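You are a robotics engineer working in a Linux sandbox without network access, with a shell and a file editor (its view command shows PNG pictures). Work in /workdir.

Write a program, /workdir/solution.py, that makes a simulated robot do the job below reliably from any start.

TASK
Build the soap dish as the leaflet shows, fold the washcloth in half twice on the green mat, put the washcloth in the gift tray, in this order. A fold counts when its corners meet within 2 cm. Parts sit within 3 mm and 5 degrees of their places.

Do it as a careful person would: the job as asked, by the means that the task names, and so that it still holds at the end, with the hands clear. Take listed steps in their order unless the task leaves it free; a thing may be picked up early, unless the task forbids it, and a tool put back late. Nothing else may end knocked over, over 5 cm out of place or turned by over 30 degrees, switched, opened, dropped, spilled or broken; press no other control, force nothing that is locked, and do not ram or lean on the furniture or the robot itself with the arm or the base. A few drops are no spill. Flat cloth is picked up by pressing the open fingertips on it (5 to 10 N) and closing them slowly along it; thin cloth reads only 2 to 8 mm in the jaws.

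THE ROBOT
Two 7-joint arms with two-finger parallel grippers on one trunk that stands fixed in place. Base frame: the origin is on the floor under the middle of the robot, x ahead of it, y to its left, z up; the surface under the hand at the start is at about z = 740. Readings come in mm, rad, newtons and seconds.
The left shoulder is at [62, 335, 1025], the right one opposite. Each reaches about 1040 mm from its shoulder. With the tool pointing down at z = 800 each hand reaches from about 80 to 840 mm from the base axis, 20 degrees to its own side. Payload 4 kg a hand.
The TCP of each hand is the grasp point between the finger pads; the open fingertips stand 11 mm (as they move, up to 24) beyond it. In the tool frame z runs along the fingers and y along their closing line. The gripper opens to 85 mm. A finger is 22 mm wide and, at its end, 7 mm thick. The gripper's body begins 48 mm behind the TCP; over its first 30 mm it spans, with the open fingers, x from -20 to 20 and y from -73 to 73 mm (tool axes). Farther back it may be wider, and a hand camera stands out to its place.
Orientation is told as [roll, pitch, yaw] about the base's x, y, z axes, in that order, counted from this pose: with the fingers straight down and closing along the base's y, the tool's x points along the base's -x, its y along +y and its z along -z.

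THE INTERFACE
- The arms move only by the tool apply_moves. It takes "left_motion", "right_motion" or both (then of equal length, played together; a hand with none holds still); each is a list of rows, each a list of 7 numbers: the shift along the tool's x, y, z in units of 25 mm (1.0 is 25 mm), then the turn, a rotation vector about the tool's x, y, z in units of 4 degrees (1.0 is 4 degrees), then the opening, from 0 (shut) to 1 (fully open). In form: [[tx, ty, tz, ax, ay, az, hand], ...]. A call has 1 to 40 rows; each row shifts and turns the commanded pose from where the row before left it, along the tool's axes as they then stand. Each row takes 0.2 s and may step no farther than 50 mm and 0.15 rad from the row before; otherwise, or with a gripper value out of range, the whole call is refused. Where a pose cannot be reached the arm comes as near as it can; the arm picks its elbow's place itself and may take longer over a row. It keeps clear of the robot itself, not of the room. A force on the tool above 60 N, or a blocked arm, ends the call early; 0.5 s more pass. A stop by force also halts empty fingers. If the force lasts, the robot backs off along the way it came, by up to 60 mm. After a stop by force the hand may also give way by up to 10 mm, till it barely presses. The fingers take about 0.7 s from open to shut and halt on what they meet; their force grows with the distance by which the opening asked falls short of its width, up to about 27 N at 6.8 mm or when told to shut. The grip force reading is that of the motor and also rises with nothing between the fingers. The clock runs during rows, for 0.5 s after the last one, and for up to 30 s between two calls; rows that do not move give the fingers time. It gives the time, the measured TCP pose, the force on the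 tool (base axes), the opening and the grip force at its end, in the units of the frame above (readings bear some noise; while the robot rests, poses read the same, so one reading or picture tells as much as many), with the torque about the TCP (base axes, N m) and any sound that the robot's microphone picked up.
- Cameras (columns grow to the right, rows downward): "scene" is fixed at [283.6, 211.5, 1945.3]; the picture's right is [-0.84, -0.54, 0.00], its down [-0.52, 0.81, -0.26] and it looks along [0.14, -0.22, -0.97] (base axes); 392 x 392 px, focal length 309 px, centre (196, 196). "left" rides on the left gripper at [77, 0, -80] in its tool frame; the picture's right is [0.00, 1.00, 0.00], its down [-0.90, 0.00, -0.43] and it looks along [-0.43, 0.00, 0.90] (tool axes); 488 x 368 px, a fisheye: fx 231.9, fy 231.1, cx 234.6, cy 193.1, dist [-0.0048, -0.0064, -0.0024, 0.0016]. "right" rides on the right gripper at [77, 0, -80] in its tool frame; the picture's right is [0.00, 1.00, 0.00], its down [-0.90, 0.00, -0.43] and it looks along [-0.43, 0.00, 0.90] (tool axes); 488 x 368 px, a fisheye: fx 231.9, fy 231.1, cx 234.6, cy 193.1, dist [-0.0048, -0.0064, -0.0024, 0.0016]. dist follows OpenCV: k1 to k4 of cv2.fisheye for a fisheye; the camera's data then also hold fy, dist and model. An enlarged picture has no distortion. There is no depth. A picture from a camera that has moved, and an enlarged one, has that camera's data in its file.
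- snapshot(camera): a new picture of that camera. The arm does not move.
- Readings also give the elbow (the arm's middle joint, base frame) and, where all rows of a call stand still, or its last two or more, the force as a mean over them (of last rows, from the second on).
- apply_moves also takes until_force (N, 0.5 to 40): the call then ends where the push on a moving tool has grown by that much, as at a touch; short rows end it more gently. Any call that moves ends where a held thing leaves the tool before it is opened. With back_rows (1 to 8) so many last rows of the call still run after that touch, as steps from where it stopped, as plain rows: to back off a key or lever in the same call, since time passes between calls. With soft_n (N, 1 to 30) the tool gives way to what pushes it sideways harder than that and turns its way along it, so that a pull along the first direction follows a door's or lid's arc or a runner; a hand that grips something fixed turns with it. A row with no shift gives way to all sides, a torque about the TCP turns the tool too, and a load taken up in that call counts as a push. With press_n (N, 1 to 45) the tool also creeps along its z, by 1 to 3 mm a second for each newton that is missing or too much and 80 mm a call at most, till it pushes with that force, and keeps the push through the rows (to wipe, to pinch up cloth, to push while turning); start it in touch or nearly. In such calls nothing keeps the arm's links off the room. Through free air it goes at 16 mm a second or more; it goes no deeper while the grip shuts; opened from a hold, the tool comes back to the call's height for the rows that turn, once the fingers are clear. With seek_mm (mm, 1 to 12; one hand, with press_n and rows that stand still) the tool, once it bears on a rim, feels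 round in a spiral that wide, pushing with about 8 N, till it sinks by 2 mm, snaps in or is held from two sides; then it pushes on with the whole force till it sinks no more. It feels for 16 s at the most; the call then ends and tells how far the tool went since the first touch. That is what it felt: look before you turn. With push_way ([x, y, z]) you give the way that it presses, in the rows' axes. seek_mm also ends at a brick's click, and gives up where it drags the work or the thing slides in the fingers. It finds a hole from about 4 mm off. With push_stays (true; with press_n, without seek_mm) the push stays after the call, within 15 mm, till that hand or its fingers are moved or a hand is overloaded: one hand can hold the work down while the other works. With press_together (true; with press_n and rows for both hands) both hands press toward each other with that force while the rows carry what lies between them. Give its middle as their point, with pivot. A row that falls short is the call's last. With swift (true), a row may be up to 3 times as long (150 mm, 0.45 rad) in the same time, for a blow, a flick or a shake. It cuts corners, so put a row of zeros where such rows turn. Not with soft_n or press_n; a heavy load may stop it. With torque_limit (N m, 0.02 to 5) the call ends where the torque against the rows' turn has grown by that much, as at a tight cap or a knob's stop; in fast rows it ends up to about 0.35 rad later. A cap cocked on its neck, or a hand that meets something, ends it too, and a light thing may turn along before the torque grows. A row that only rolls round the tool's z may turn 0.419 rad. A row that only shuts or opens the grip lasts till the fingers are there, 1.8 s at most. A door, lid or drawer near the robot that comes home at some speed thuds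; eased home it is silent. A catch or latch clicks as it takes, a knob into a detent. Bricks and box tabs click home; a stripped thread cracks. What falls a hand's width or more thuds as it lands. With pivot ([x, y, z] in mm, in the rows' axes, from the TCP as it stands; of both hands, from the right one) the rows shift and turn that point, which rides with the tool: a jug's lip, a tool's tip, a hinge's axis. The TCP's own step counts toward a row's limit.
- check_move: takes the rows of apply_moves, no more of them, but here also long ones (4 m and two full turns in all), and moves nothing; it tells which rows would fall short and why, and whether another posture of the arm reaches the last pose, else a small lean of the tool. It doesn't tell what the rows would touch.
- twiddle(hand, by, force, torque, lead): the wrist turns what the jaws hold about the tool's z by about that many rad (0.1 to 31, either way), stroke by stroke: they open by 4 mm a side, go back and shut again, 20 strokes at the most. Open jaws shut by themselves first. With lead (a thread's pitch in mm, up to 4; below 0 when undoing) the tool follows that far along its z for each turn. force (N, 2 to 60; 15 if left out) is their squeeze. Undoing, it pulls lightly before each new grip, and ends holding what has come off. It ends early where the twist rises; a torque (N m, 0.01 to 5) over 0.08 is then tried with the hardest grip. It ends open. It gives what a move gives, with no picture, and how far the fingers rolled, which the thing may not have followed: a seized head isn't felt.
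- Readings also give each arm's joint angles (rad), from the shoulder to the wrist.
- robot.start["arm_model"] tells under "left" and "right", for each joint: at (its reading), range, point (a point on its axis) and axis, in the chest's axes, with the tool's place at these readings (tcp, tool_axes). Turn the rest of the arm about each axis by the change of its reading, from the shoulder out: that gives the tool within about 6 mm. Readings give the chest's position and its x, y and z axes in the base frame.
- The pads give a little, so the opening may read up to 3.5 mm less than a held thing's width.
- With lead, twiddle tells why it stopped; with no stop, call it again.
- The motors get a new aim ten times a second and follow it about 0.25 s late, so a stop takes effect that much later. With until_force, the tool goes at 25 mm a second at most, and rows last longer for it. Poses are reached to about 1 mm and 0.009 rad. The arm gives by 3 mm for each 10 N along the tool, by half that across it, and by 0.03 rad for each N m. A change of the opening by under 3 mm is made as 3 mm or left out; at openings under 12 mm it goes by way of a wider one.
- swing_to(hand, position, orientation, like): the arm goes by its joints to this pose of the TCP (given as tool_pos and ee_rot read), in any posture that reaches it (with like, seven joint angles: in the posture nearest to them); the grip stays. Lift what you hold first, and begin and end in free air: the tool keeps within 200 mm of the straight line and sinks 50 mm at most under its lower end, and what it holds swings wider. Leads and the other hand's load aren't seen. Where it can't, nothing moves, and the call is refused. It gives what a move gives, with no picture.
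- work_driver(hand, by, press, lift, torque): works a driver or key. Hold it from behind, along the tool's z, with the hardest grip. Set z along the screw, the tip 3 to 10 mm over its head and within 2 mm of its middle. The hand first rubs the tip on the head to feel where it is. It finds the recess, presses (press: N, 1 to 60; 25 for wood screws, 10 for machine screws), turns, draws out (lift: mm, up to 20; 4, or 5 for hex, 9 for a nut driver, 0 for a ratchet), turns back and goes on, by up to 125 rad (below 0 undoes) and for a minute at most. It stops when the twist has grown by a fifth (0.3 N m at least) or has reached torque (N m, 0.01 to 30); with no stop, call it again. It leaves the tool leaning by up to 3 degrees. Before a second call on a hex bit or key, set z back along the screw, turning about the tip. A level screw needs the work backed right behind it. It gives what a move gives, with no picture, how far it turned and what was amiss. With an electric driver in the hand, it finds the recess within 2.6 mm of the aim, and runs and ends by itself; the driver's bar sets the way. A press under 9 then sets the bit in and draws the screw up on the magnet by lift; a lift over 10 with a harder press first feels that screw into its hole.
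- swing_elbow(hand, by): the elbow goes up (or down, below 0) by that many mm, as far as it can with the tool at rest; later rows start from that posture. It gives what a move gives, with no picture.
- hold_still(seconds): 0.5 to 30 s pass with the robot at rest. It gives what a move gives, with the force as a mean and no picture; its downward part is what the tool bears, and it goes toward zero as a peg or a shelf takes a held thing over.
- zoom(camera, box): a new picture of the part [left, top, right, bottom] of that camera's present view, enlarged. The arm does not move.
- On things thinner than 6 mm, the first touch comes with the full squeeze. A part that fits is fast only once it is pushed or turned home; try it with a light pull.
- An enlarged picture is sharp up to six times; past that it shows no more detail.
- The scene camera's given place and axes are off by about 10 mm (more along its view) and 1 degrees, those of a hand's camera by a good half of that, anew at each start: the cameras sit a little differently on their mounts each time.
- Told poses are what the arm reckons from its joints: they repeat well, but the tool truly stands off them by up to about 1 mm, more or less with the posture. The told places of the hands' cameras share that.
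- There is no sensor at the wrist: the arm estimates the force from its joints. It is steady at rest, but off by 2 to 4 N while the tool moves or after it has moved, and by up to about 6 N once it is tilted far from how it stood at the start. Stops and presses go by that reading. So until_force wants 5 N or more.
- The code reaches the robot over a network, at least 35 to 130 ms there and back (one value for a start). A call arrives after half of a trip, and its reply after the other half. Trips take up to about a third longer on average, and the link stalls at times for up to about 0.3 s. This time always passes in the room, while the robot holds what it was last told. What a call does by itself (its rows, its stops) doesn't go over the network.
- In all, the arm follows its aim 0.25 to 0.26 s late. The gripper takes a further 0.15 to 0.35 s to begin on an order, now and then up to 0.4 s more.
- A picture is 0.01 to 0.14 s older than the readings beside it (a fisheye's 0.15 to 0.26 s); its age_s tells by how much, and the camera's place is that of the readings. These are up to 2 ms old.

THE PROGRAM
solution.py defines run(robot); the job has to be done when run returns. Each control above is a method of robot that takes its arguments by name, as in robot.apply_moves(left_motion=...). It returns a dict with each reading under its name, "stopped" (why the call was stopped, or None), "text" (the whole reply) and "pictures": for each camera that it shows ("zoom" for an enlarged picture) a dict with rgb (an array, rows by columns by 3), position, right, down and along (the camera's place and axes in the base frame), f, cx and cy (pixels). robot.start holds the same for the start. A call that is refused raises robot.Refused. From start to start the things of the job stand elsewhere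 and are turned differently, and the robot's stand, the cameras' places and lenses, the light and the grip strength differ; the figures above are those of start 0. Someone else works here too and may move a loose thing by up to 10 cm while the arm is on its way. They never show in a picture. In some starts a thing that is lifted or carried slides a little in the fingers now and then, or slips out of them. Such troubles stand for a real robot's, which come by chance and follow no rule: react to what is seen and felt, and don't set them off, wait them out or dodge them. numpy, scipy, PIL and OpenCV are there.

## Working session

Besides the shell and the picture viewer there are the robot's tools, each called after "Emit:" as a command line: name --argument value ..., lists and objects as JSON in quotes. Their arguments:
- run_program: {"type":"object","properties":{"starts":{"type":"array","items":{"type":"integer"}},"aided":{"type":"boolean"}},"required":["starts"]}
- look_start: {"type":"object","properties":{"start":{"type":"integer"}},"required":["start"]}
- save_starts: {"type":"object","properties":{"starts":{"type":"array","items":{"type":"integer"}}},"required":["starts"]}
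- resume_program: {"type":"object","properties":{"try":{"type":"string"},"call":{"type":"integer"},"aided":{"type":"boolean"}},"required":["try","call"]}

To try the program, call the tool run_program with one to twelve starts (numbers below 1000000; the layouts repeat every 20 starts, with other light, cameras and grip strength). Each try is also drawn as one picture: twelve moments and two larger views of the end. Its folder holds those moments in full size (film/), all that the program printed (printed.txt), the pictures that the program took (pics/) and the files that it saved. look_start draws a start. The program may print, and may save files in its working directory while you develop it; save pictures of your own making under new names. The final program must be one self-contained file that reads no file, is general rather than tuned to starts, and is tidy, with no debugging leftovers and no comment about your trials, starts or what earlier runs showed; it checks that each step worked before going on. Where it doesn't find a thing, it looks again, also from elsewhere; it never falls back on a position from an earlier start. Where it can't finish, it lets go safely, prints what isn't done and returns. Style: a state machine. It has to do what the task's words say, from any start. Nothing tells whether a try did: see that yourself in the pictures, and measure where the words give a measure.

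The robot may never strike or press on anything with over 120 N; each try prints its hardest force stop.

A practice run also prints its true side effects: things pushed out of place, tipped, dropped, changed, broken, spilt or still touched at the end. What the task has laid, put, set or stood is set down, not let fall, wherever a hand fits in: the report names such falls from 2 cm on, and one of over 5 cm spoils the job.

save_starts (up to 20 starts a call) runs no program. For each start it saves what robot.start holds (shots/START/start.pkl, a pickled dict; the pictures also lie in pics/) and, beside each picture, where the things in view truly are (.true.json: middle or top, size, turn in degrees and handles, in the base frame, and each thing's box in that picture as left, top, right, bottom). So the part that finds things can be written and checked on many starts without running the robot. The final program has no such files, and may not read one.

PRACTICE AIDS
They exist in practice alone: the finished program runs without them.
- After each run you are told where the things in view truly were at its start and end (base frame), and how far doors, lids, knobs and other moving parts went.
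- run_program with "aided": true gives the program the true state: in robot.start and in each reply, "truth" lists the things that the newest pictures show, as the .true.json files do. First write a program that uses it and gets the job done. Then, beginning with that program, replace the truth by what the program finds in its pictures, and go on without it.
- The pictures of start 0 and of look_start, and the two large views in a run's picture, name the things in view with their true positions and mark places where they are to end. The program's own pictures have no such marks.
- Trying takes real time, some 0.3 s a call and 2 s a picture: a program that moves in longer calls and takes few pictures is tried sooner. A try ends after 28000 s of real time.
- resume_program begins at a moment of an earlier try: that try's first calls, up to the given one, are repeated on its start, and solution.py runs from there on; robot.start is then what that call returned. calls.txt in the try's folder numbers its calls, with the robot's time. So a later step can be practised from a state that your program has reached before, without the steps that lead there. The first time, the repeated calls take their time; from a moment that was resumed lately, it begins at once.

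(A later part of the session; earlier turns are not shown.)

```bash
cd /workdir; cat src/s60_cloth*
```

```text
# ---------------------------------------------------------------- the washcloth

# A pinch presses with force and shuts the fingers from an opening; if they end less than least apart, they have missed.
# In a scoop the hand leans, so that the outer finger stays on the floor while the inner one stands on the cloth;
# leans tells how far at the beginning and at the end.
Pinch = namedtuple('Pinch', 'opening force least leans', defaults=[(0.0, 0.0)])
CORNER_PINCH = Pinch(36, 7, 2.5)
TOP_PINCH = Pinch(28, 6, 1.8)
PACK_PINCH = Pinch(80, 10, 5.5, (0.18, 0.5))
CORNER_INSET = np.array([19.0, 17.0])   # from the edge that is taken, and from the side
FREE_FALL = 42.0                        # how high the fingers let go of a flap that is to spring flat
PACK_DEPTH = 60.0                       # how far from the corner the inner finger lands
LET_GO = 14.0                           # the opening at which the fingers have let go
SQUEEZED = 2.6                          # the thickness of a layer under a pressing finger

# A fold takes one end of the cloth the given way over to the other end, and lets go of it at a height.
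# The hands splay apart to have room. In its lane, on the left side (1) or the right (-1), a hand scoops with its inner
# finger at an inset (from the end, from the side), and sets that point down with an offset (ahead, to the left) from its
# mirror image. The first fold's offsets leave the upper layer short at the end where the second fold pushes it out.
Fold = namedtuple('Fold', 'way pinch height splay lanes')
Lane = namedtuple('Lane', 'side inset offset tip', defaults=[0.0])
FOLDS = [Fold(PI, Pinch(39, 8, 1.5, (0.1, 0.1)), 15, 0.0,
              {'left': Lane(-1, (36, 17), (-7, 11.5)), 'right': Lane(1, (36, 17), (12, 12.5))}),
         Fold(-PI / 2, Pinch(52, 8, 3.0, (0.2, 0.2)), 27, 0.15,
              {'left': Lane(1, (46, 20), (5, -1), 0.2), 'right': Lane(-1, (46, 20), (5, -1), 0.68)})]
ARC = [(0.15, 0.24), (0.4, 0.37), (0.58, 0.36), (1.0, 0.0)]         # a fold's way ahead and up, as shares of its length
MIDDLES = np.array([[0, 0], [-70, -13], [-70, -88]])                # where each fold leaves the cloth's middle
CORNERS_MEET = 20.0


def tip_pose(tip, z, yaw, pitch=0.0, roll=0.0, width=0.0):
    """The pose that puts the fingertips at this point and height."""
    place = pose(*tip[:2], z, yaw, pitch, roll)
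    place[:3] -= tip_depth(width) * tool_axes(place)[:, 2]
    return place


def most_reachable(hand, options):
    """The first of these poses that the hand can reach and rise from; or the one that it comes nearest to."""
    return min(options, key=lambda place: shortfall(hand, place) + shortfall(hand, raised(place, max(MAT + 150 - place[2], 0))))


def leaning(tip, z, yaw, lean):
    """The pose with the shut fingertips at this point and height, pointing off the plumb line by lean."""
    ahead, aside = turned(lean, -yaw)
    return tip_pose(tip, z, yaw, -ahead, aside)


def reaching(hand, tip, z, yaw, lean=(0.0, 0.0)):
    """Like leaning, but it leans on as far as reach needs."""
    extras = sorted(np.arange(-12, 13) * 0.05, key=abs)
    return most_reachable(hand, [leaning(tip, z, yaw, lean + extra * unit(bearing(hand, tip))) for extra in extras])


def opened(place, width, way=None):
    """The pose that keeps the fingertips at their depth when they open; and, given a way, the hind finger in its place."""
    _, closing, along = tool_axes(place).T
    shift = (tip_depth(0) - tip_depth(width)) * along
    if way is not None:
        shift = shift + closing * math.copysign(width / 2, closing[:2] @ unit(way))
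    return place + pose(*shift)


def touching(hand, tip, z, yaw, width):
    """The pose with both open fingertips at this height, pitched as far as reach needs."""
    options = [tip_pose(tip, z, yaw, pitch, 0, width) for pitch in sorted(np.arange(-9, 10) * 0.05, key=abs)]
    return most_reachable(hand, options)


def closing(pinch):
    """The openings of a pinch, row by row."""
    return np.r_[np.linspace(pinch.opening, 0, math.ceil(pinch.opening / 5.2) + 1), 0, 0]


def nipping(hand, tip, z, yaw, pinch):
    """The path on which both fingers close in on a point of the cloth."""
    place = touching(hand, tip, z, yaw, pinch.opening)
    return [(place, width) for width in closing(pinch)]


def scooping(hand, tip, layers, yaw, inward, pinch, aside=0.0):
    """The path on which the inner finger stays on a point of the cloth while the outer one turns up the cloth's end."""
    def strain(aside):
        return shortfall(hand, leaning(tip, MAT + 20, yaw, turned([pinch.leans[1], aside], inward)))

    path, aside = [], min(aside + np.array(sorted(np.arange(-8, 9) * 0.05, key=abs)), key=strain)
    for width in closing(pinch):
        lean = np.interp(-width, [-pinch.opening, 0], pinch.leans)
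        place = reaching(hand, tip, MAT, yaw, turned([lean, aside], inward))
        height = max(abs(tool_axes(place)[2, 1]) * width, layers * SQUEEZED)
        path.append((opened(raised(place, height), width, inward + PI), width))
    return path


def hand_for(point):
    return 'left' if point[1] > -60 else 'right'


class ClothStates:
    """The states that open, fold and pack the washcloth. Each returns the next state."""

    def plan_work(self):
        """Chooses the middle of a square of the mat that is clear of the dish and the tray."""
        taken = max(placed(shape.points, place)[:, 1].max() for shape, place in self.furniture())
        self.work = np.array([max(self.edge + 27, 375) + CLOTH_SIDE / 2, max(taken + CLOTH_SIDE / 2 + 72, 5)])
        self.spot = self.work + [0, 150] if self.spot is None else self.spot
        print('    work', self.work)  #DEV
        return self.find_cloth

    def view_cloth(self, spot):
        """The cloth's outline as seen from over a spot, or None; and whether that shows all of it."""
        arms, hand = self.arms, hand_for(spot)
        arms.station(hand, within_reach(hand, lookout([max(spot[0] - 30, 350), spot[1]], 345, PI)))
        view = arms.look(hand, [*spot, MAT], 290)
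        plan = Plan(view, spot, 300, self.floor(spot) + CLOTH_THICK * 2 ** self.folds)
        patch = cloth_patch(plan, ~self.over_tray(plan.xy, 20) & (plan.xy[..., 0] > self.edge - 5))
        if patch is None:
            return None, False
        outline = Outline(plan, patch)
        hidden = view.behind_fingers(np.column_stack([outline.points, np.full(len(outline.points), MAT)]))
        return outline, plan.seen[plan.grown(patch, 3)].all() and not hidden.any()

    def see_cloth(self):
        """Gets the cloth's whole outline, looking first where it was last and then all over the mat."""
        around = [self.work + offset for offset in ([0, 250], [0, 0], [0, -300], [200, 200], [200, -200])]
        for spot in [self.spot] + around + [self.tray[:2]]:
            for _ in range(3):
                outline, whole = self.view_cloth(spot)
                if outline is None:
                    break
                spot = outline.middle
                if whole:
                    self.cloth, self.spot = outline, spot
                    return outline
        raise Trouble('the washcloth was not found')

    def find_cloth(self):
        """Looks at the cloth and goes on with what it needs. Only folds that were made here and lie neatly count."""
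        checked = 'folds' in self.done
        self.done -= {'folds', 'tray'}
        cloth = self.see_cloth()
        corners, stray = cloth.quad()  #DEV
        sides = length(corners - np.roll(corners, 1, axis=0)) if corners is not None else np.zeros(4)  #DEV
        print('    cloth', self.folds, cloth.folds(self.slack()), cloth.middle.round(), 'area %.3f' % (cloth.area / CLOTH_SIDE ** 2), sides.round(), round(stray, 1))  #DEV
        self.report()  #DEV
        shown = cloth.folds(self.slack())
        if checked and shown is None and self.in_glare(cloth):
            self.done.add('folds')
            return self.check_tray
        neat = shown in range(self.folds + 1)
        self.folds = shown if neat else 0
        if self.folds == 2:
            return self.check_corners
        if self.room(cloth.points).min() < 3 or cloth.area < 0.32 * CLOTH_SIDE ** 2:
            return self.shake_out
        return self.fold if neat else self.open_out

    def in_glare(self, cloth):
        """Whether the cloth lies in the white tray, where glare hides a part of its folded square and nothing juts out."""
        within = self.over_tray(cloth.points, -3).all() and tight_box(cloth.points)[2] < NEAT_SIDES[2][1][-1] + 3
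        return within and cloth.area < 0.245 * CLOTH_SIDE ** 2

    def slack(self):
        """By how much the limits on neatness have been widened, since the cloth has needed many tries."""
        return max(self.visits['find_cloth'] - 12, 0) / 7

    def room(self, points):
        """How far points lie from the dish and from the tray."""
        return np.minimum(*(outside(points, place, place[5], shape.half) for shape, place in self.furniture()))

    def furniture(self):
        return [Part(FRAME, self.frame), Part(TRAY, self.tray)]

    def floor(self, point):
        return TRAY_FLOOR if self.over_tray(point) else MAT

    def slide(self, turn, pivot, goal):
        """Turns the cloth about a pivot and brings that to a goal, by pressing the open fingers on its middle."""
        arms, start = self.arms, self.cloth.middle
        end = goal + turned(start - pivot, turn)
        hand = hand_for(start)
        yaw = wrist_yaw(hand, start, turn / 2) - turn / 2
        first = touching(hand, start, MAT, yaw, 68)
        arms.travel(hand, raised(first, 70), width=68, rest=1)
        arms.go(hand, first, step=5, until_force=6)
        last = touching(hand, end, MAT, yaw + turn, 68)
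        arms.go(hand, raised(last, arms.place(hand)[2] - first[2]), step=15, press_n=5)
        arms.go(hand, raised(last, 90))
        self.spot, self.open_end = end, turned(self.open_end, turn)
        return self.find_cloth

    def pinch(self, paths, pinch):
        """Pinches up the cloth with each hand on its path, unless it has been moved. Tells whether all of them hold it."""
        arms, places = self.arms, {hand: path[0][0] for hand, path in paths.items()}
        arms.move({hand: [raised(places[hand], 110), raised(places[hand], 55)] if hand in places else [PARKED[hand]] * 2
                   for hand in HANDS}, width=pinch.opening, rest=2)
        if any(length(arms.place(hand) - raised(place, 55)) > 8 for hand, place in places.items()):
            return False
        if not all(self.cloth.agrees(arms.look(hand, raised(place, -20), 110), place) for hand, place in places.items()):
            return False
        arms.move({hand: [raised(place, 12)] for hand, place in places.items()}, step=15, until_force=12)
        for hand, place in places.items():
            arms.go(hand, raised(place, -12), step=5, until_force=6)
        print('    touch', [((arms.place(hand) - places[hand])[2].round(1), arms.reading[hand + '_contact_force'][2]) for hand in places])  #DEV
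        above = {hand: arms.place(hand)[2] - place[2] for hand, place in places.items()}
        if any(pinch.leans) and any(above[hand] > 6 + 11 * abs(tool_axes(places[hand])[2, 0]) for hand in places):
            return False
        arms.play({hand: [(raised(place, above[hand]), width) for place, width in path[1:]] for hand, path in paths.items()},
                  press_n=pinch.force)
        print('    pinch', [((arms.place(hand) - paths[hand][-1][0])[2].round(1), arms.reading[hand + '_contact_force'][2], arms.width(hand)) for hand in places])  #DEV
        arms.move({hand: [raised(arms.place(hand), 25)] for hand in places}, step=8)
        print('    lifted', [arms.width(hand) for hand in places])  #DEV
        return self.holds_cloth(places, pinch)

    def holds_cloth(self, hands, pinch):
        return all(self.arms.width(hand) > pinch.least for hand in hands)

    def release(self, hands, opening=60, way=None):
        """Opens the fingers and draws them up and back. Given a way, they give room that way to what springs out."""
        arms = self.arms
        shift = pose(0, 0, 0) if way is None else pose(*opening / 2 * unit(way), 0)
        shares = np.r_[np.linspace(0.2, 1, 7), 1, 1]
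        arms.play({hand: [(arms.place(hand) + share * shift, max(share * opening, arms.asked[hand])) for share in shares]
                   for hand in hands})
        back = {hand: pose(*-40 * unit(bearing(hand, arms.place(hand))), 110) for hand in hands}
        arms.move({hand: [raised(arms.place(hand), 30), arms.place(hand) + back[hand]] for hand in hands}, step=30)
        return self.find_cloth

    def unclasp(self, hands, way, opening, room):
        """Opens each hand so that the flap in it falls the given way, and draws it up."""
        arms, paths = self.arms, {}
        widths = np.r_[LET_GO, LET_GO, np.linspace(LET_GO, opening, 11), opening, opening]
        for hand in hands:
            place = arms.place(hand) - pose(*LET_GO / 2 * unit(way), 0)
            dip = -tool_axes(place)[:2, 2] @ unit(way)
            paths[hand] = [(raised(opened(place, width, way), max(dip * width - room, 0)), width) for width in widths]
        arms.play(paths)
        self.film('open', hands)  #DEV
        arms.move({hand: [raised(arms.place(hand), 100)] for hand in hands}, step=25)
        return self.find_cloth

    def shake_out(self):
        """Lifts the cloth by the top layer at one corner, so that it falls open, and trails it onto the mat."""
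        arms, cloth, hand = self.arms, self.cloth, hand_for(self.cloth.middle)
        self.folds = 0
        options = [(cloth.middle, 0.0, -1.0)]
        pinch = TOP_PINCH._replace(opening=min(TOP_PINCH.opening + 6 * len(self.tried_tips), 46))
        options += [(corner.point + (pinch.opening + 4) * unit(corner.inward), corner.inward, corner.grade)
                    for corner in cloth.corners]

        def merit(option):
            tip, inward, grade = option
            rim = abs(outside(tip, self.tray, self.tray[5], TRAY.half))
            room = min(rim, outside(tip, self.frame, self.frame[5], FRAME.half), tip[0] - self.edge, 30)
            reach = shortfall(hand, touching(hand, tip, MAT, PI, 0))
            tries = sum(length(tip - old) < 20 for old in self.tried_tips)
            return grade + (room - reach) / 10 - 2 * unit(inward) @ self.open_end - tries

        tip, inward, _ = max(options, key=merit)
        self.tried_tips.append(tip)
        yaw = wrist_yaw(hand, tip, inward + PI / 2)
        if self.pinch({hand: nipping(hand, tip, self.floor(tip) + 3 * CLOTH_THICK, yaw, pinch)}, pinch):
            goal, top = self.work - [0, 110], MAT + math.sqrt(2) * CLOTH_SIDE + 30
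            back = goal + [0, 330 if hand == 'left' else 120]
            route = [(tip, top), (back, top), (back, top - 80), (goal, MAT + FREE_FALL)]
            arms.go(hand, *[reaching(hand, point, z, yaw) for point, z in route], step=25)
            self.spot, self.open_end, self.tried_tips = self.work, np.zeros(2), []
            self.openings, self.last_area = 0, None
        return self.release([hand])

    def open_out(self):
        """Takes the cloth by the corners of its near or far edge, lets it hang and lays it out."""
        edges = [edge for edge in self.cloth.edges() if edge[0] > 0.1]
        if not edges or self.openings >= 4:
            return self.shake_out

        stalled = self.last_area and abs(self.cloth.area / self.last_area - 1) < 0.15
        preferred = self.open_end * (3 if stalled else 0 if self.last_area else 1)

        def merit(edge):
            facing = unit(heading(edge[2].point - edge[1].point) - PI / 2)
            return edge[0] * (3 + abs(facing[0]) + facing @ preferred)

        grade, first, second = max(edges, key=merit)
        facing, middle = heading(second.point - first.point) - PI / 2, (first.point + second.point) / 2
        way = 0.0 if math.cos(facing) > -0.3 else PI
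        turn = wrap(way - facing)
        depth = ((middle - self.cloth.points) @ unit(facing)).max()
        goal = self.work + unit(way) * min(depth, CLOTH_SIDE) / 2
        paths, lanes = {}, {}
        for side, corner in ((-1, first), (1, second)):
            hand = 'left' if side * math.cos(way) > 0 else 'right'
            outward = corner.inward + side * 0.75 * PI
            tip = corner.point - turned(CORNER_INSET * [1, side], outward)
            yaw = wrist_yaw(hand, tip, outward + PI / 2 + wrap(way - outward) / 2) - wrap(way - outward) / 2
            paths[hand] = nipping(hand, tip, MAT + CLOTH_THICK, yaw, CORNER_PINCH)
            lanes[hand] = side * (CLOTH_SIDE / 2 - CORNER_INSET[1] - 4), yaw + wrap(way - outward)
        print('    edge %.2f' % grade, round(way), round(turn, 2), (goal - middle).round())  #DEV
        if abs(turn) > 0.8 or length(goal - middle) > 130 or any(shortfall(hand, paths[hand][0][0]) for hand in HANDS):
            self.openings += 0.5
            return self.slide(turn, middle, goal)
        self.openings += 1
        if self.pinch(paths, CORNER_PINCH):
            self.lay_out(lanes, way)
        return self.release(HANDS, 70, way)

    def lay_out(self, lanes, way):
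        """Lifts the cloth till it hangs free, and trails it this way over the work square.
        lanes gives each hand's place to the left of the middle, and its yaw.
        """
        arms, ahead, across = self.arms, unit(way), unit(way + PI / 2)
        hang = CLOTH_SIDE - CORNER_INSET[0] - CORNER_PINCH.opening / 2 + 10
        start = np.mean([arms.place(hand)[:2] for hand in HANDS], axis=0)
        goal = self.work + ahead * (hang - CLOTH_SIDE / 2 - 20) - [5, 0]
        back = goal - ahead * (hang + 80)
        route = [(start + 0.3 * (back - start), 0.45 * hang, 0.9), (start + 0.7 * (back - start), hang + 25, 1),
                 (back, hang + 25, 1), (back + ahead * 90, hang - 20, 1), (goal - ahead * 30, FREE_FALL, 1), (goal, FREE_FALL, 1)]
        routes = {hand: [reaching(hand, point + across * aside * spread, MAT + z, yaw) for point, z, spread in route]
                  for hand, (aside, yaw) in lanes.items()}
        arms.move({hand: poses[:3] for hand, poses in routes.items()}, step=25)
        print('    hanging', [arms.width(hand) for hand in lanes])  #DEV
        arms.move({hand: poses[3:] for hand, poses in routes.items()}, step=20)
        print('    laid', [arms.width(hand) for hand in lanes])  #DEV
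        self.spot, self.open_end, self.last_area = self.work, -ahead, self.cloth.area

    def fold(self):
        """Takes one end of the cloth, carries it over in an arc and sets it down on the other end."""
        arms, fold, (corners, _) = self.arms, FOLDS[self.folds], self.cloth.quad()
        first = np.argmin(turned(corners, -fold.way) @ [1, 1])
        back_right, front_right, front_left, back_left = np.roll(corners, -first, axis=0)
        way = heading(front_right + front_left - back_right - back_left)
        home, turn = self.work + MIDDLES[self.folds], wrap(fold.way - way)
        print('    lies', (corners.mean(0) - home).round(), round(turn, 2))  #DEV
        if length(corners.mean(0) - home) > 35 or abs(turn) > 0.25:
            return self.slide(turn, corners.mean(0), home)
        paths, arcs = {}, {}
        for hand, (side, inset, offset, tip) in fold.lanes.items():
            start, end = (back_left, front_left) if side > 0 else (back_right, front_right)
            start = start + turned(np.multiply(inset, [1, -side]), way)
            span = end + turned(np.multiply(inset, [-1, -side]) + offset, way) - start
            yaw = wrist_yaw(hand, start, way - side * PI / 2, 2 * PI if fold.splay else PI)
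            paths[hand] = scooping(hand, start, 2 ** self.folds, yaw, way, fold.pinch, -side * fold.splay)
            lean = tool_axes(paths[hand][-1][0])[:2, 2]
            arcs[hand] = [reaching(hand, start + ahead * span, MAT + fold.height + up * length(span), yaw,
                                   lean - ahead * tip * unit(way)) for ahead, up in ARC]
        if not self.pinch(paths, fold.pinch):
            self.release(paths)
            return self.survey
        self.film('pinched', paths)  #DEV
        arms.move(arcs, step=20, rest=1)
        self.film('down', paths)  #DEV
        self.folds, self.open_end = self.folds + 1, unit(way - PI / 4)
        self.openings, self.last_area = 0, None
        self.spot = self.work + MIDDLES[self.folds]
        return self.unclasp(HANDS, way, 72, 9)

    def check_corners(self):
        """Measures how far the four corners lie apart. The inner layers make the outline, the top layer's end
        shows from the side, and the bottom layer is as much longer as the top one is shorter.
        """
        arms, (corners, _) = self.arms, self.cloth.quad()
        corner, hem_end, _, fold_end = np.roll(corners, -np.argmax(corners @ self.open_end), axis=0)
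        out, along = unit(heading(corner - fold_end)), unit(heading(corner - hem_end))
        spot = corner + 80 * out - 20 * along
        hand, point = hand_for(spot), np.r_[corner, self.floor(corner) + HEM_HEIGHT]
        arms.station(hand, within_reach(hand, lookout([max(spot[0], 370), spot[1]], 270, PI)))
        print('    corner')  #DEV
        top = hem_depth(arms.look(hand, point - [*20 * (out + along), 0], 70), point, out, along)
        gap = max(top, 2 * length(corner - fold_end) - OUTER_SPAN - top)
        print('    gap %.1f top %.1f' % (gap, top))  #DEV
        if gap > CORNERS_MEET - 2 + self.slack():
            return self.shake_out
        if gap < CORNERS_MEET:
            self.done.add('folds')
        return self.check_tray

    def check_tray(self):
        """Finds the tray anew and sees whether the folded cloth lies within it."""
        self.tray = self.locate(TRAY, self.tray)
        print('    in tray', outside(self.cloth.points, self.tray, self.tray[5], TRAY.half).max().round())  #DEV
        if self.over_tray(self.cloth.points, -3).all():
            self.done.add('tray')
            return self.inspect_dish
        return self.shake_out if self.over_tray(self.cloth.points, 20).any() else self.pack

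    def tray_pose(self, way, yaw, ahead, height):
        """The right tool's pose with its tips this far ahead of the cloth's place in the tray and this high over its floor.
        That place leaves room for the fingers at the end of the way.
        """
        middle = placed(np.r_[-np.sign(unit(way - self.tray[5])) * [28, 15], 0], self.tray)[:2]
        return reaching('right', middle + ahead * unit(way), TRAY_FLOOR + height, yaw, -PACK_PINCH.leans[1] * unit(way))

    def pack(self):
        """Scoops up the cloth by the corner where its layers end, and trails it along a diagonal into the tray."""
        arms, (corners, _) = self.arms, self.cloth.quad()
        corner = corners[np.argmax(corners @ self.open_end)]
        way, half = heading(corner - corners.mean(0)), length(corner - corners.mean(0))
        out, lead, hang = unit(way), half - PACK_DEPTH, 2 * half - PACK_DEPTH
        inner = corner - PACK_DEPTH * out
        if self.room(corner + 25 * out) < 20 or abs(wrap(way + 0.75 * PI)) > 0.6:
            return self.slide(wrap(-0.75 * PI - way), corners.mean(0), self.work + MIDDLES[2] + [15, 25])
        turn = min(wrap(self.tray[5] + np.arange(1, 8, 2) * PI / 4 - way), key=lambda turn: abs(turn) + shortfall(
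            'right', pose(*self.tray[:2] + (lead + PACK_PINCH.leans[1] * HAND_LENGTH) * unit(way + turn), MAT + 120)) / 30)
        yaw = wrist_yaw('right', inner, way + PI / 2 + turn / 2) - turn / 2
        print('    turn', round(turn, 2))  #DEV
        if not self.pinch({'right': scooping('right', inner, 4, yaw, way + PI, PACK_PINCH)}, PACK_PINCH):
            self.release(['right'])
            return self.survey
        self.film('pinched', ['right'])  #DEV
        start, way, yaw = arms.place('right'), way + turn, yaw + turn
        lift = [start + pose(*-out * back * hang, up) for back, up in ((0.3, 0.55 * hang), (0.6, hang + 20), (0.6, hang + 50))]
        arms.go('right', *lift, self.tray_pose(way, yaw, lead - hang, hang + 80), step=20, rest=2)
        self.film('hang', ['right'])  #DEV
        if not self.holds_cloth(['right'], TOP_PINCH):
            return self.release(['right'])
        sighted = TRAY.find(arms.look('right', self.tray, 300), self.tray[5])
        print('    tray now', [(place - self.tray)[:2].round() for place in sighted])  #DEV
        self.tray = sighted[0] if sighted else self.tray
        route = [(lead - hang, hang + 80), (lead - hang + 5, hang + 5), (lead - hang + 55, hang - 30), (lead - 15, 45), (lead, 27)]
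        route = [self.tray_pose(way, yaw, *point) for point in route]
        arms.go('right', *route, step=15)
        self.film('down', ['right'])  #DEV
        self.spot, self.open_end = self.tray[:2], unit(way)
        return self.unclasp(['right'], way, 84, 22)
```

```bash
cd /workdir; cat src/s40_dish*
```

```text
# ---------------------------------------------------------------- the soap dish

CARRY = 776.0                   # a part's underside clears the tray's rim and the other parts
RIM = FRAME.top - POCKET_FLOOR  # how deep the pockets are
HOVER = 38.0                    # how far over a grasp the hand stops to look

# A grip turns the hand by turn against the part, shuts from opening to size and reaches bite below the
# part's top; along and across set it off from the part's middle. Each list has its best grip first.
Grip = namedtuple('Grip', 'turn size opening bite along across lean', defaults=(0, 0, 0))
GRIPS = {
    SLAT: [Grip(0, 12, 22, 7), Grip(0, 12, 17, 7), Grip(0, 12, 17, 7, 14), Grip(0, 12, 17, 7, -14)],
    TOPPLED_SLAT: [Grip(PI / 2, 67, 77, 6, lean=-0.5), Grip(PI / 2, 67, 77, 3, lean=0.8)],
    SOAP: [Grip(0, 52, 66, 16), Grip(0, 52, 59, 12), Grip(PI / 2, 78, 85, 14), Grip(0, 52, 62, 5)],
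}
ASKEW_GRIPS = [Grip(0, 14, 30, 7), Grip(PI / 2, 67, 85, 7), Grip(PI / 2, 67, 85, 7, 0, 8), Grip(PI / 2, 67, 85, 7, 0, -8),
               Grip(0, 14, 30, 7, 16), Grip(0, 14, 30, 7, -16)]
PAIR_GRIPS = [Grip(PI / 2, 67, 85, 7, across=side * 10) for side in (1, -1)]

# A lump is what shows of a slat that lies askew, or of two that touch.
Lump = namedtuple('Lump', 'place width')


def grip_spot(place, grip, height=0.0):
    return placed(np.array([grip.along, grip.across, height]), place)


def grasp_pose(part, grip):
    """The right tool's pose for this grip, leaning if it has to reach."""
    tips = grip_spot(part.place, grip, part.shape.top - grip.bite)
    depth = tip_depth(grip.size)
    grasp = pose(*tips[:2], tips[2] + depth, wrist_yaw('right', tips, part.place[5] + grip.turn), grip.lean)
    if not grip.lean:
        grasp = within_reach('right', grasp)
    grasp[:3] = tips - depth * tool_axes(grasp)[:, 2]
    return grasp


def tool_for(tool, part, goal):
    """The right tool's pose that brings a part which it holds to the goal, or to the goal turned end for end."""
    moved = follow(tool, part, goal)
    return follow(tool, part, goal + pose(0, 0, 0, wrist_yaw('right', moved, moved[5]) - moved[5]))


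def outside(points, centre, yaw, half):
    """How far points lie outside an upright box of these half sizes; below zero if they are within it."""
    return (abs(turned(points[..., :2] - centre[:2], -yaw)) - half).max(-1)


def outside_fingers(points, place, grip):
    return outside(points, grip_spot(place, grip), place[5] + grip.turn, [11, grip.opening / 2 + 12])


class DishStates:
    """The states that build the dish, all with the right hand. Each returns the next state."""

    def scan(self, spots, height):
        """Views from over these spots, one after the other."""
        for spot in spots:
            place = within_reach('right', lookout([max(spot[0], 350), spot[1]], height, PI))
            if shortfall('right', place) < 10:
                self.arms.station('right', place)
                yield self.arms.look('right', [*spot, MAT], 1.1 * height)

    def look_down(self, thing, yaw):
        """A close view from over a thing."""
        yaw = wrist_yaw('right', thing, yaw)
        self.arms.station('right', within_reach('right', lookout(thing, 170, yaw, 0.0)))
        return self.arms.look('right', [*thing[:2], MAT + 20], 115)

    def locate(self, shape, near):
        """Finds the frame or the tray on the mat, looking first where it was last seen."""
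        spots = ([] if near is None else [near[:2]]) + [(x, y) for x in (560, 400, 700) for y in (-280, -80, -450)]
        for view in self.scan(spots, 340 if shape is TRAY else 280):
            for place in shape.find(view, 0.0 if near is None else near[5]):
                return place
        raise Trouble('the tray was not found' if shape is TRAY else 'the frame was not found')

    def view_frame(self):
        """Measures the frame from above, searching for it if it has been moved."""
        for _ in range(3):
            view = self.look_down(self.frame, self.frame[5] + PI / 2)
            frame, grade = FRAME.fit(view.without(self.seated_slats()), self.frame, LYING, 6.0)
            print('    frame', (frame - self.frame)[[0, 1, 2]].round(1), 'grade %.2f' % grade)  #DEV
            if grade > GOOD_GRADE:
                self.frame = frame
                return view
            self.frame = self.locate(FRAME, self.frame)
        raise Trouble('the frame could not be measured')

    def seated_slats(self):
        return [Part(SLAT, seat(self.frame, pocket)) for pocket in POCKETS if pocket not in self.empty]

    def is_seated(self, view, pocket):
        """Whether a slat stands upright in this pocket. Under the soap it counts as it was last seen."""
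        goal, slack = seat(self.frame, pocket), max(self.visits['inspect_dish'] - 25, 0) / 20
        sides = flanks(view, goal)
        if any(is_violet(side).mean() > 0.1 for side in sides):
            return pocket not in self.empty
        if max((abs(overhang(side)) for side in sides), default=math.inf) > 1.7 + slack:
            if pocket not in self.empty: print('    UNSEATED', pocket, [overhang(side) for side in sides])  #DEV
            return False
        slat, grade = SEATED_SLAT.fit(view, goal, LYING, 2.5, partly=True)
        if pocket in self.empty: print('    seated?', pocket, ((slat - goal)[:3] @ axes_of(goal)).round(1), (slat - goal)[5].round(3), '%.2f' % grade)  #DEV
        return grade > 0.5 and abs((slat - goal)[:2] @ unit(goal[5])) < 1.6 + slack

    def inspect_dish(self):
        """Looks at the dish and goes on with whatever it lacks."""
        view = self.view_frame()
        self.empty = [pocket for pocket in POCKETS if not self.is_seated(view, pocket)]
        if self.empty:
            self.lump = self.nearest_lump(view, self.frame, 150)
            in_way = self.lump and outside(self.lump.place, self.frame, self.frame[5], FRAME.half) < 28
            return self.grab_lump if in_way else self.find_parts
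        return self.inspect_soap

    def inspect_soap(self):
        view, goal = self.arms.look('right', raised(self.frame, 40), 100), soap_seat(self.frame)
        soap, grade = SOAP.fit(view, goal, LYING, 10.0)
        print('    soap', (soap - goal).round(2), grade)  #DEV
        if grade < GOOD_GRADE:
            self.done.discard('dish')
            return self.find_parts
        miss = length(soap[:2] - goal[:2])
        tolerance = 2.6 if 'dish' in self.done or self.visits.get('set_soap', 0) > 2 else 1.8
        if miss < tolerance and abs(wrap(soap[5] - goal[5], PI)) < 0.06:
            self.done.add('dish')
            return None if 'tray' in self.done else self.plan_work
        if 'set_soap' in self.visits and miss < 4:
            self.soap_aim[:2] -= 0.7 * (soap - goal)[:2]
        self.done.discard('dish')
        self.parts = [Part(SOAP, soap)]
        return self.pick_part

    def over_tray(self, points, margin=0.0):
        return outside(points, self.tray, self.tray[5], TRAY.half) < margin

    def in_stock_area(self, points):
        """Which points lie on the mat, short of the leaflet with its pictures of parts."""
        return (points[..., 0] > self.edge + 2) & (points[..., 0] < self.edge + 500)

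    def nearest_lump(self, view, centre, half):
        """The slat-sized patch of loose wood that lies nearest a centre, or None."""
        plan = Plan(view.without(self.seated_slats()), centre, half, MAT + 20)
        pale = is_pale(plan.rgb) & (is_tan(plan.rgb) | ~self.over_tray(plan.xy, 25))
        wood = pale | is_tan(plan.rgb) & (plan.grown(pale, 4) | self.over_tray(plan.xy))
        wood &= self.in_stock_area(view.on_level(plan.pixels.reshape(-1, 2), MAT)).reshape(wood.shape)
        wood = plan.grown(plan.grown(wood, -3), 3)
        joined = wood | plan.grown(wood, 12) & np.isnan(plan.rgb[..., 0])
        joined = wood | plan.grown(plan.grown(joined, -5), 5)
        lumps = []
        for patch in plan.patches(joined):
            middle, yaw, long, wide = tight_box(plan.xy[patch])
            print('    patch', middle.round(), round(yaw, 2), round(long), round(wide)) if long > 20 else 0  #DEV
            if plan.seen[plan.grown(patch, 2)].all() and 35 < long < 100 and 8 < wide < 60:
                lumps.append(Lump(pose(*middle, MAT + 20, yaw), wide))
        for place in (seat(self.frame, pocket) for pocket in self.empty):
            covered = (wood & (outside(plan.xy, place, place[5], [18, 3]) < 0)).sum() * plan.grain ** 2
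            if covered > 120 and all(length(lump.place[:2] - place[:2]) > 25 for lump in lumps):
                lumps.append(Lump(place, 0))
        lumps = [lump for lump in lumps if all(length(lump.place[:2] - ghost) > 15 for ghost in self.ghosts)]
        return min(lumps, key=lambda lump: length(lump.place[:2] - centre[:2]), default=None)

    def loose_parts(self, view):
        """The soap and the slats that a view shows to lie free."""
        view, parts = view.without(self.seated_slats() if self.empty else []), []
        for shapes in ([SOAP], [SLAT, TOPPLED_SLAT]):
            for guess in shapes[0].candidates(view, view.eye, 230, MAT + 3 + shapes[0].top):
                part, grade = best_fit(view, shapes, guess)
                taken = [other.place[:2] for other in parts] + self.ghosts
                new = all(length(part.place[:2] - other) > 10 for other in taken)
                if grade > GOOD_GRADE and new and self.in_stock_area(part.place):
                    parts.append(part)
        return parts

    def wanted(self):
        return [part for part in self.parts if (part.shape is SOAP) != bool(self.empty)]

    def find_parts(self):
        """Looks for the next part in the tray, then by the frame, then farther round them."""
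        middle = (self.tray[:2] + self.frame[:2]) / 2
        around = [middle + offset for offset in ([0, 0], [0, 200], [0, -200], [230, 0], [-120, 170], [-120, -170])]
        for number, view in enumerate(self.scan([self.tray[:2], self.frame[:2] + [40, 0]] + around, 250)):
            self.parts = self.loose_parts(view)
            if number == 0:
                tray, grade = TRAY.fit(view, self.tray, LYING, 8.0)
                print('    tray', (tray - self.tray)[:2].round(1), 'grade %.2f' % grade, len(self.parts))  #DEV
                self.tray = tray if grade > GOOD_GRADE else self.locate(TRAY, self.tray)
                self.stock = self.parts
            if self.wanted():
                return self.pick_part
            self.lump = self.empty and self.nearest_lump(view, view.eye, 170)
            if self.lump:
                return self.grab_lump
        if self.ghosts:
            self.ghosts = []
            return self.inspect_dish
        raise Trouble('a slat was not found' if self.empty else 'the soap was not found')

    def obstacles(self, but):
        """Points on the edges of the tray, the dish and the loose parts, but for a part at one place."""
        loose = [part for part in self.stock + self.parts if length(part.place[:2] - but[:2]) > 10]
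        things = self.furniture() + [Part(TRAY_HOLLOW, self.tray)] + self.seated_slats() + loose
        return np.concatenate([placed(shape.points, place) for shape, place in things])

    def failures(self, place, grip):
        return sum(grip == old and length(place[:2] - spot[:2]) < 15 for spot, old in self.failed_grips)

    def clearance(self, place, grip, level):
        """How far the fingers keep from what stands round a place, when their tips go down to a level."""
        points = self.obstacles(place)
        return outside_fingers(points[points[:, 2] > level], place, grip).min(initial=2)

    def merit(self, part, grip):
        """Rates a grip by the room for its fingers, the arm's reach, its rank and how often it has failed."""
        grasp = grasp_pose(part, grip)
        room = self.clearance(part.place, grip, min(part.place[2] + part.shape.top - grip.bite - 3, MAT + 20))
        reach = max(shortfall('right', raised(grasp, height)) for height in (0, HOVER))
        rank = GRIPS[part.shape].index(grip)
        return room - reach - 3 * abs(grasp[4] - grip.lean) - 0.7 * rank - 8 * self.failures(part.place, grip)

    def close_look(self, rough, grip):
        """Hovers over a part and gives it as it truly lies; None for a part that is gone or a slat that lies askew."""
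        self.arms.travel('right', raised(grasp_pose(rough, grip), HOVER), width=max(grip.opening, 30), rest=2)
        view = self.arms.look('right', rough.place, 65)
        (shape, place), grade = best_fit(view, [SOAP] if rough.shape is SOAP else [SLAT, TOPPLED_SLAT], rough.place)
        print('    close', '%.2f' % grade, place.round(2), shape.top, tuple(np.round(grip, 1).tolist()))  #DEV
        floor = TRAY_FLOOR if self.over_tray(place) else MAT
        if shape is SOAP and length(place[:2] - self.frame[:2]) < 20:
            floor = soap_seat(self.frame)[2] - SOAP.top
        if grade > 0.7 and abs(place[2] - shape.top - floor) < 5 and abs(place[4]) < 0.08:
            return Part(shape, shape.fit(view, pose(*place[:2], floor + shape.top, place[5]), LYING, 3.0)[0])
        return Part(shape, place) if shape is SOAP and grade > GOOD_GRADE else None

    def pick_part(self):
        """Takes whichever wanted part gives the best grip."""
        rough, grip = max(((part, grip) for part in self.wanted() for grip in GRIPS[part.shape]),
                          key=lambda choice: self.merit(*choice))
        cramped = rough.shape is SLAT and self.clearance(rough.place, grip, MAT + 13) < -4
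        part = None if cramped else self.close_look(rough, grip)
        if part and part.shape is not rough.shape and not self.failures(part.place, grip):
            self.failed_grips.append((part.place, grip))
            self.parts = [part]
            return self.pick_part
        if part and part.shape is rough.shape and self.take(part, grip):
            if part.shape is TOPPLED_SLAT or abs(self.holding - grip.size) > 2.5:
                return self.put_aside
            return self.set_soap if part.shape is SOAP else self.set_slat
        self.failed_grips.append((rough.place, grip))
        if rough.shape is not SOAP and (part is None or len(self.failed_grips) > 2):
            self.lump = Lump(rough.place, 0)
            return self.grab_lump
        return self.inspect_dish

    def grab_lump(self):
        """Takes a slat that lies askew or against another, reaching as low as what lies round it allows."""
        rough = self.lump.place
        lump = self.nearest_lump(self.look_down(rough, rough[5]), rough, 90)
        if lump is None or length(lump.place[:2] - rough[:2]) > 25:
            self.ghosts.append(rough[:2])
            return self.find_parts
        points, floor = self.obstacles(lump.place), TRAY_FLOOR if self.over_tray(lump.place) else MAT
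        levels = {grip: points[outside_fingers(points, lump.place, grip) < -2, 2].max(initial=floor + 2) + 1.5
                  for grip in (PAIR_GRIPS if lump.width > 25 else []) + ASKEW_GRIPS}
        grip = min(levels, key=lambda grip: levels[grip] - 2 * self.clearance(lump.place, grip, levels[grip])
                   + 15 * self.failures(lump.place, grip) + list(levels).index(grip))
        print('    lump', lump.place.round(2), round(lump.width), tuple(np.round(grip, 1).tolist()), levels[grip].round())  #DEV
        part = Part(SLAT, pose(*lump.place[:2], levels[grip] + grip.bite - SLAT.top, lump.place[5]))
        self.arms.travel('right', raised(grasp_pose(part, grip), HOVER), width=grip.opening)
        if self.take(part, grip):
            return self.put_aside
        self.failed_grips.append((lump.place, grip))
        self.lump = lump
        stuck = sum(self.failures(lump.place, grip) for grip in levels) % 3 == 2
        return self.nudge_lump if stuck else self.inspect_dish

    def nudge_lump(self):
        """Presses on a slat that the fingers can't get round, and slides it a little toward free room."""
        arms, place, points = self.arms, self.lump.place, self.obstacles(self.lump.place)[:, :2]
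        away = place[:2] - points[np.argmin(length(points - place[:2]))]
        way = unit(heading(self.tray[:2] - place[:2] if self.over_tray(place) else away))
        spot = touching('right', place[:2] + 3 * way, MAT + 10, wrist_yaw('right', place, place[5]), 0)
        arms.travel('right', raised(spot, 45), width=0, rest=3)
        arms.go('right', spot, step=3, until_force=5)
        arms.go('right', arms.place('right') + pose(*20 * way, 0), step=3, press_n=3)
        arms.go('right', raised(arms.place('right'), HOVER))
        return self.inspect_dish

    def take(self, part, grip):
        """Goes down round a part, shuts the fingers on it and lifts it. Tells whether they hold it."""
        arms, grasp, shut = self.arms, grasp_pose(part, grip), max(grip.size - 14, 0)
        arms.go('right', raised(grasp, 24), width=grip.opening, rest=1)
        arms.go('right', grasp, step=3, until_force=7)
        landed = arms.place('right')[2] > grasp[2] + 0.6 * grip.bite
        if not landed:
            arms.grip('right', shut)
        print('    take', (arms.place('right')[2] - grasp[2]).round(1), arms.width('right'))  #DEV
        if landed or arms.width('right') < shut + 7:
            arms.grip('right', grip.opening)
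            arms.go('right', raised(grasp, HOVER))
            return False
        self.held, self.held_by, self.holding = part, arms.place('right'), arms.width('right')
        self.misses = 0
        self.done.clear()
        arms.go('right', raised(self.held_by, max(CARRY + part.shape.top - part.place[2], 15)), step=15, rest=2)
        if self.still_holds():
            self.failed_grips = []
        return self.still_holds()

    def still_holds(self):
        if self.holding and self.arms.width('right') < self.arms.asked['right'] + 6:
            print('    LOST', self.arms.width('right'))  #DEV
            self.holding = None
        return self.holding is not None

    def let_go(self, gap, rise):
        """Takes the weight of the arm off the part, opens the fingers by a gap and draws them straight up."""
        self.arms.go('right', raised(self.arms.place('right'), 1.2))
        self.arms.grip('right', min(self.arms.width('right') + gap, FULL_WIDTH))
        self.holding = None
        self.arms.go('right', raised(self.arms.place('right'), rise), step=15)

    def measure_held(self):
        """The held part's pose as the camera sees it, or None if that isn't plain to see."""
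        shape, tool = self.held.shape, self.arms.place('right')
        expected = follow(self.held.place, self.held_by, tool)
        view = self.arms.look('right', expected, shape.boxes.max() + 18)
        place, grade = shape.fit(view, expected, GRIPPED, 4.0, partly=True)
        print('    held', ((place - expected)[:3] @ axes_of(expected)).round(1), '%.2f' % grade)  #DEV
        if grade < 0.75:
            slipped, slipped_grade = shape.fit(view, expected, SLIPPED, 14.0, partly=True)
            print('    slipped?', ((slipped - expected)[:3] @ axes_of(expected)).round(1), slipped[4].round(2), '%.2f' % slipped_grade)  #DEV
            if slipped_grade > grade + 0.2:
                place, grade = slipped, slipped_grade
        return place if grade > GOOD_GRADE else None

    def line_up(self, place_in):
        """Brings the held part over its place in the frame and measures both. Gives the tool's pose for
        setting it down, or None if the part is lost, sits badly in the fingers or the frame has been moved.
        """
        arms, goal = self.arms, place_in(self.frame)
        over = raised(tool_for(self.held_by, self.held.place, goal), max(CARRY + self.held.shape.top - goal[2], 12))
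        if shortfall('right', over) > 15:
            return None
        arms.travel('right', over, step=30, rest=2)
        held = self.measure_held() if self.still_holds() else None
        if held is None:
            return None
        view = arms.look('right', (2 * goal + self.frame) / 3, 95).without(self.seated_slats() + [(self.held.shape, held)])
        frame, grade = FRAME.fit(view, self.frame, KNOWN, 2.0, partly=True)
        print('    frame', (frame - self.frame)[[0, 1, 2]].round(1), 'grade %.2f' % grade)  #DEV
        return tool_for(arms.place('right'), held, place_in(frame)) if grade > 0.5 else None

    def set_slat(self):
        """Lowers the slat into the first empty pocket; if it meets the rim, lifts it and aims anew."""
        arms, pocket = self.arms, self.empty[0]
        goal = self.line_up(lambda frame: seat(frame, pocket))
        if goal is None:
            return self.put_aside
        print('    correction', (goal - arms.place('right')).round(2))  #DEV
        arms.go('right', raised(goal, 17), raised(goal, RIM + 3), step=10)
        arms.go('right', raised(goal, -2.5), step=1.7, until_force=5)
        print('    short by', (arms.place('right') - goal).round(1)[:3])  #DEV
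        if not self.still_holds():
            return self.put_aside
        if arms.place('right')[2] - goal[2] > 2.5:
            self.misses += 1
            arms.go('right', raised(goal, 20), step=10)
            return self.set_slat if self.misses < 3 else self.put_aside
        self.let_go(4, 30)
        return self.inspect_dish

    def set_soap(self):
        goal = self.line_up(lambda frame: soap_seat(frame) + self.soap_aim)
        if goal is None:
            return self.put_aside
        self.arms.go('right', raised(goal, 6), step=10)
        self.arms.go('right', raised(goal, -4), step=1.7, until_force=5)
        print('    short by', (self.arms.place('right') - goal).round(1)[:3])  #DEV
        self.let_go(12, 40)
        return self.inspect_dish

    def put_aside(self):
        """Sets the held part down where the tray has most room, to be taken anew; a toppled slat is stood up."""
        if self.still_holds():
            shape, place = self.held
            roll, height = 0.0, shape.top
            if shape is TOPPLED_SLAT:
                roll, height = math.copysign(1.35, self.held_by[4] * math.sin(self.held_by[5] - place[5])), 10.5
            spots = [pose(*placed(np.array([x, y, TRAY_FLOOR - MAT + height]), self.tray), self.tray[5] + turn, 0, roll)
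                     for x in range(-90, 91, 10) for y in range(-70, 71, 10) for turn in (0, PI / 2)]
            tools, points = [tool_for(self.held_by, place, spot) for spot in spots], self.obstacles(place)
            goal = tools[np.argmax([outside(points, spot, spot[5], shape.half + 18).min()
                                    - shortfall('right', raised(tool, HOVER)) for spot, tool in zip(spots, tools)])]
            print('    aside', goal.round(2))  #DEV
            self.arms.travel('right', raised(goal, CARRY + 10 - TRAY_FLOOR), step=30)
            self.arms.go('right', raised(goal, -10), step=3, until_force=6)
            self.let_go(12, HOVER)
            self.stock = self.stock + [Part(shape, follow(place, self.held_by, goal))]
        elif self.arms.place('right')[2] < CARRY + 30:
            self.arms.go('right', raised(self.arms.place('right'), 30))
        return self.inspect_dish
```

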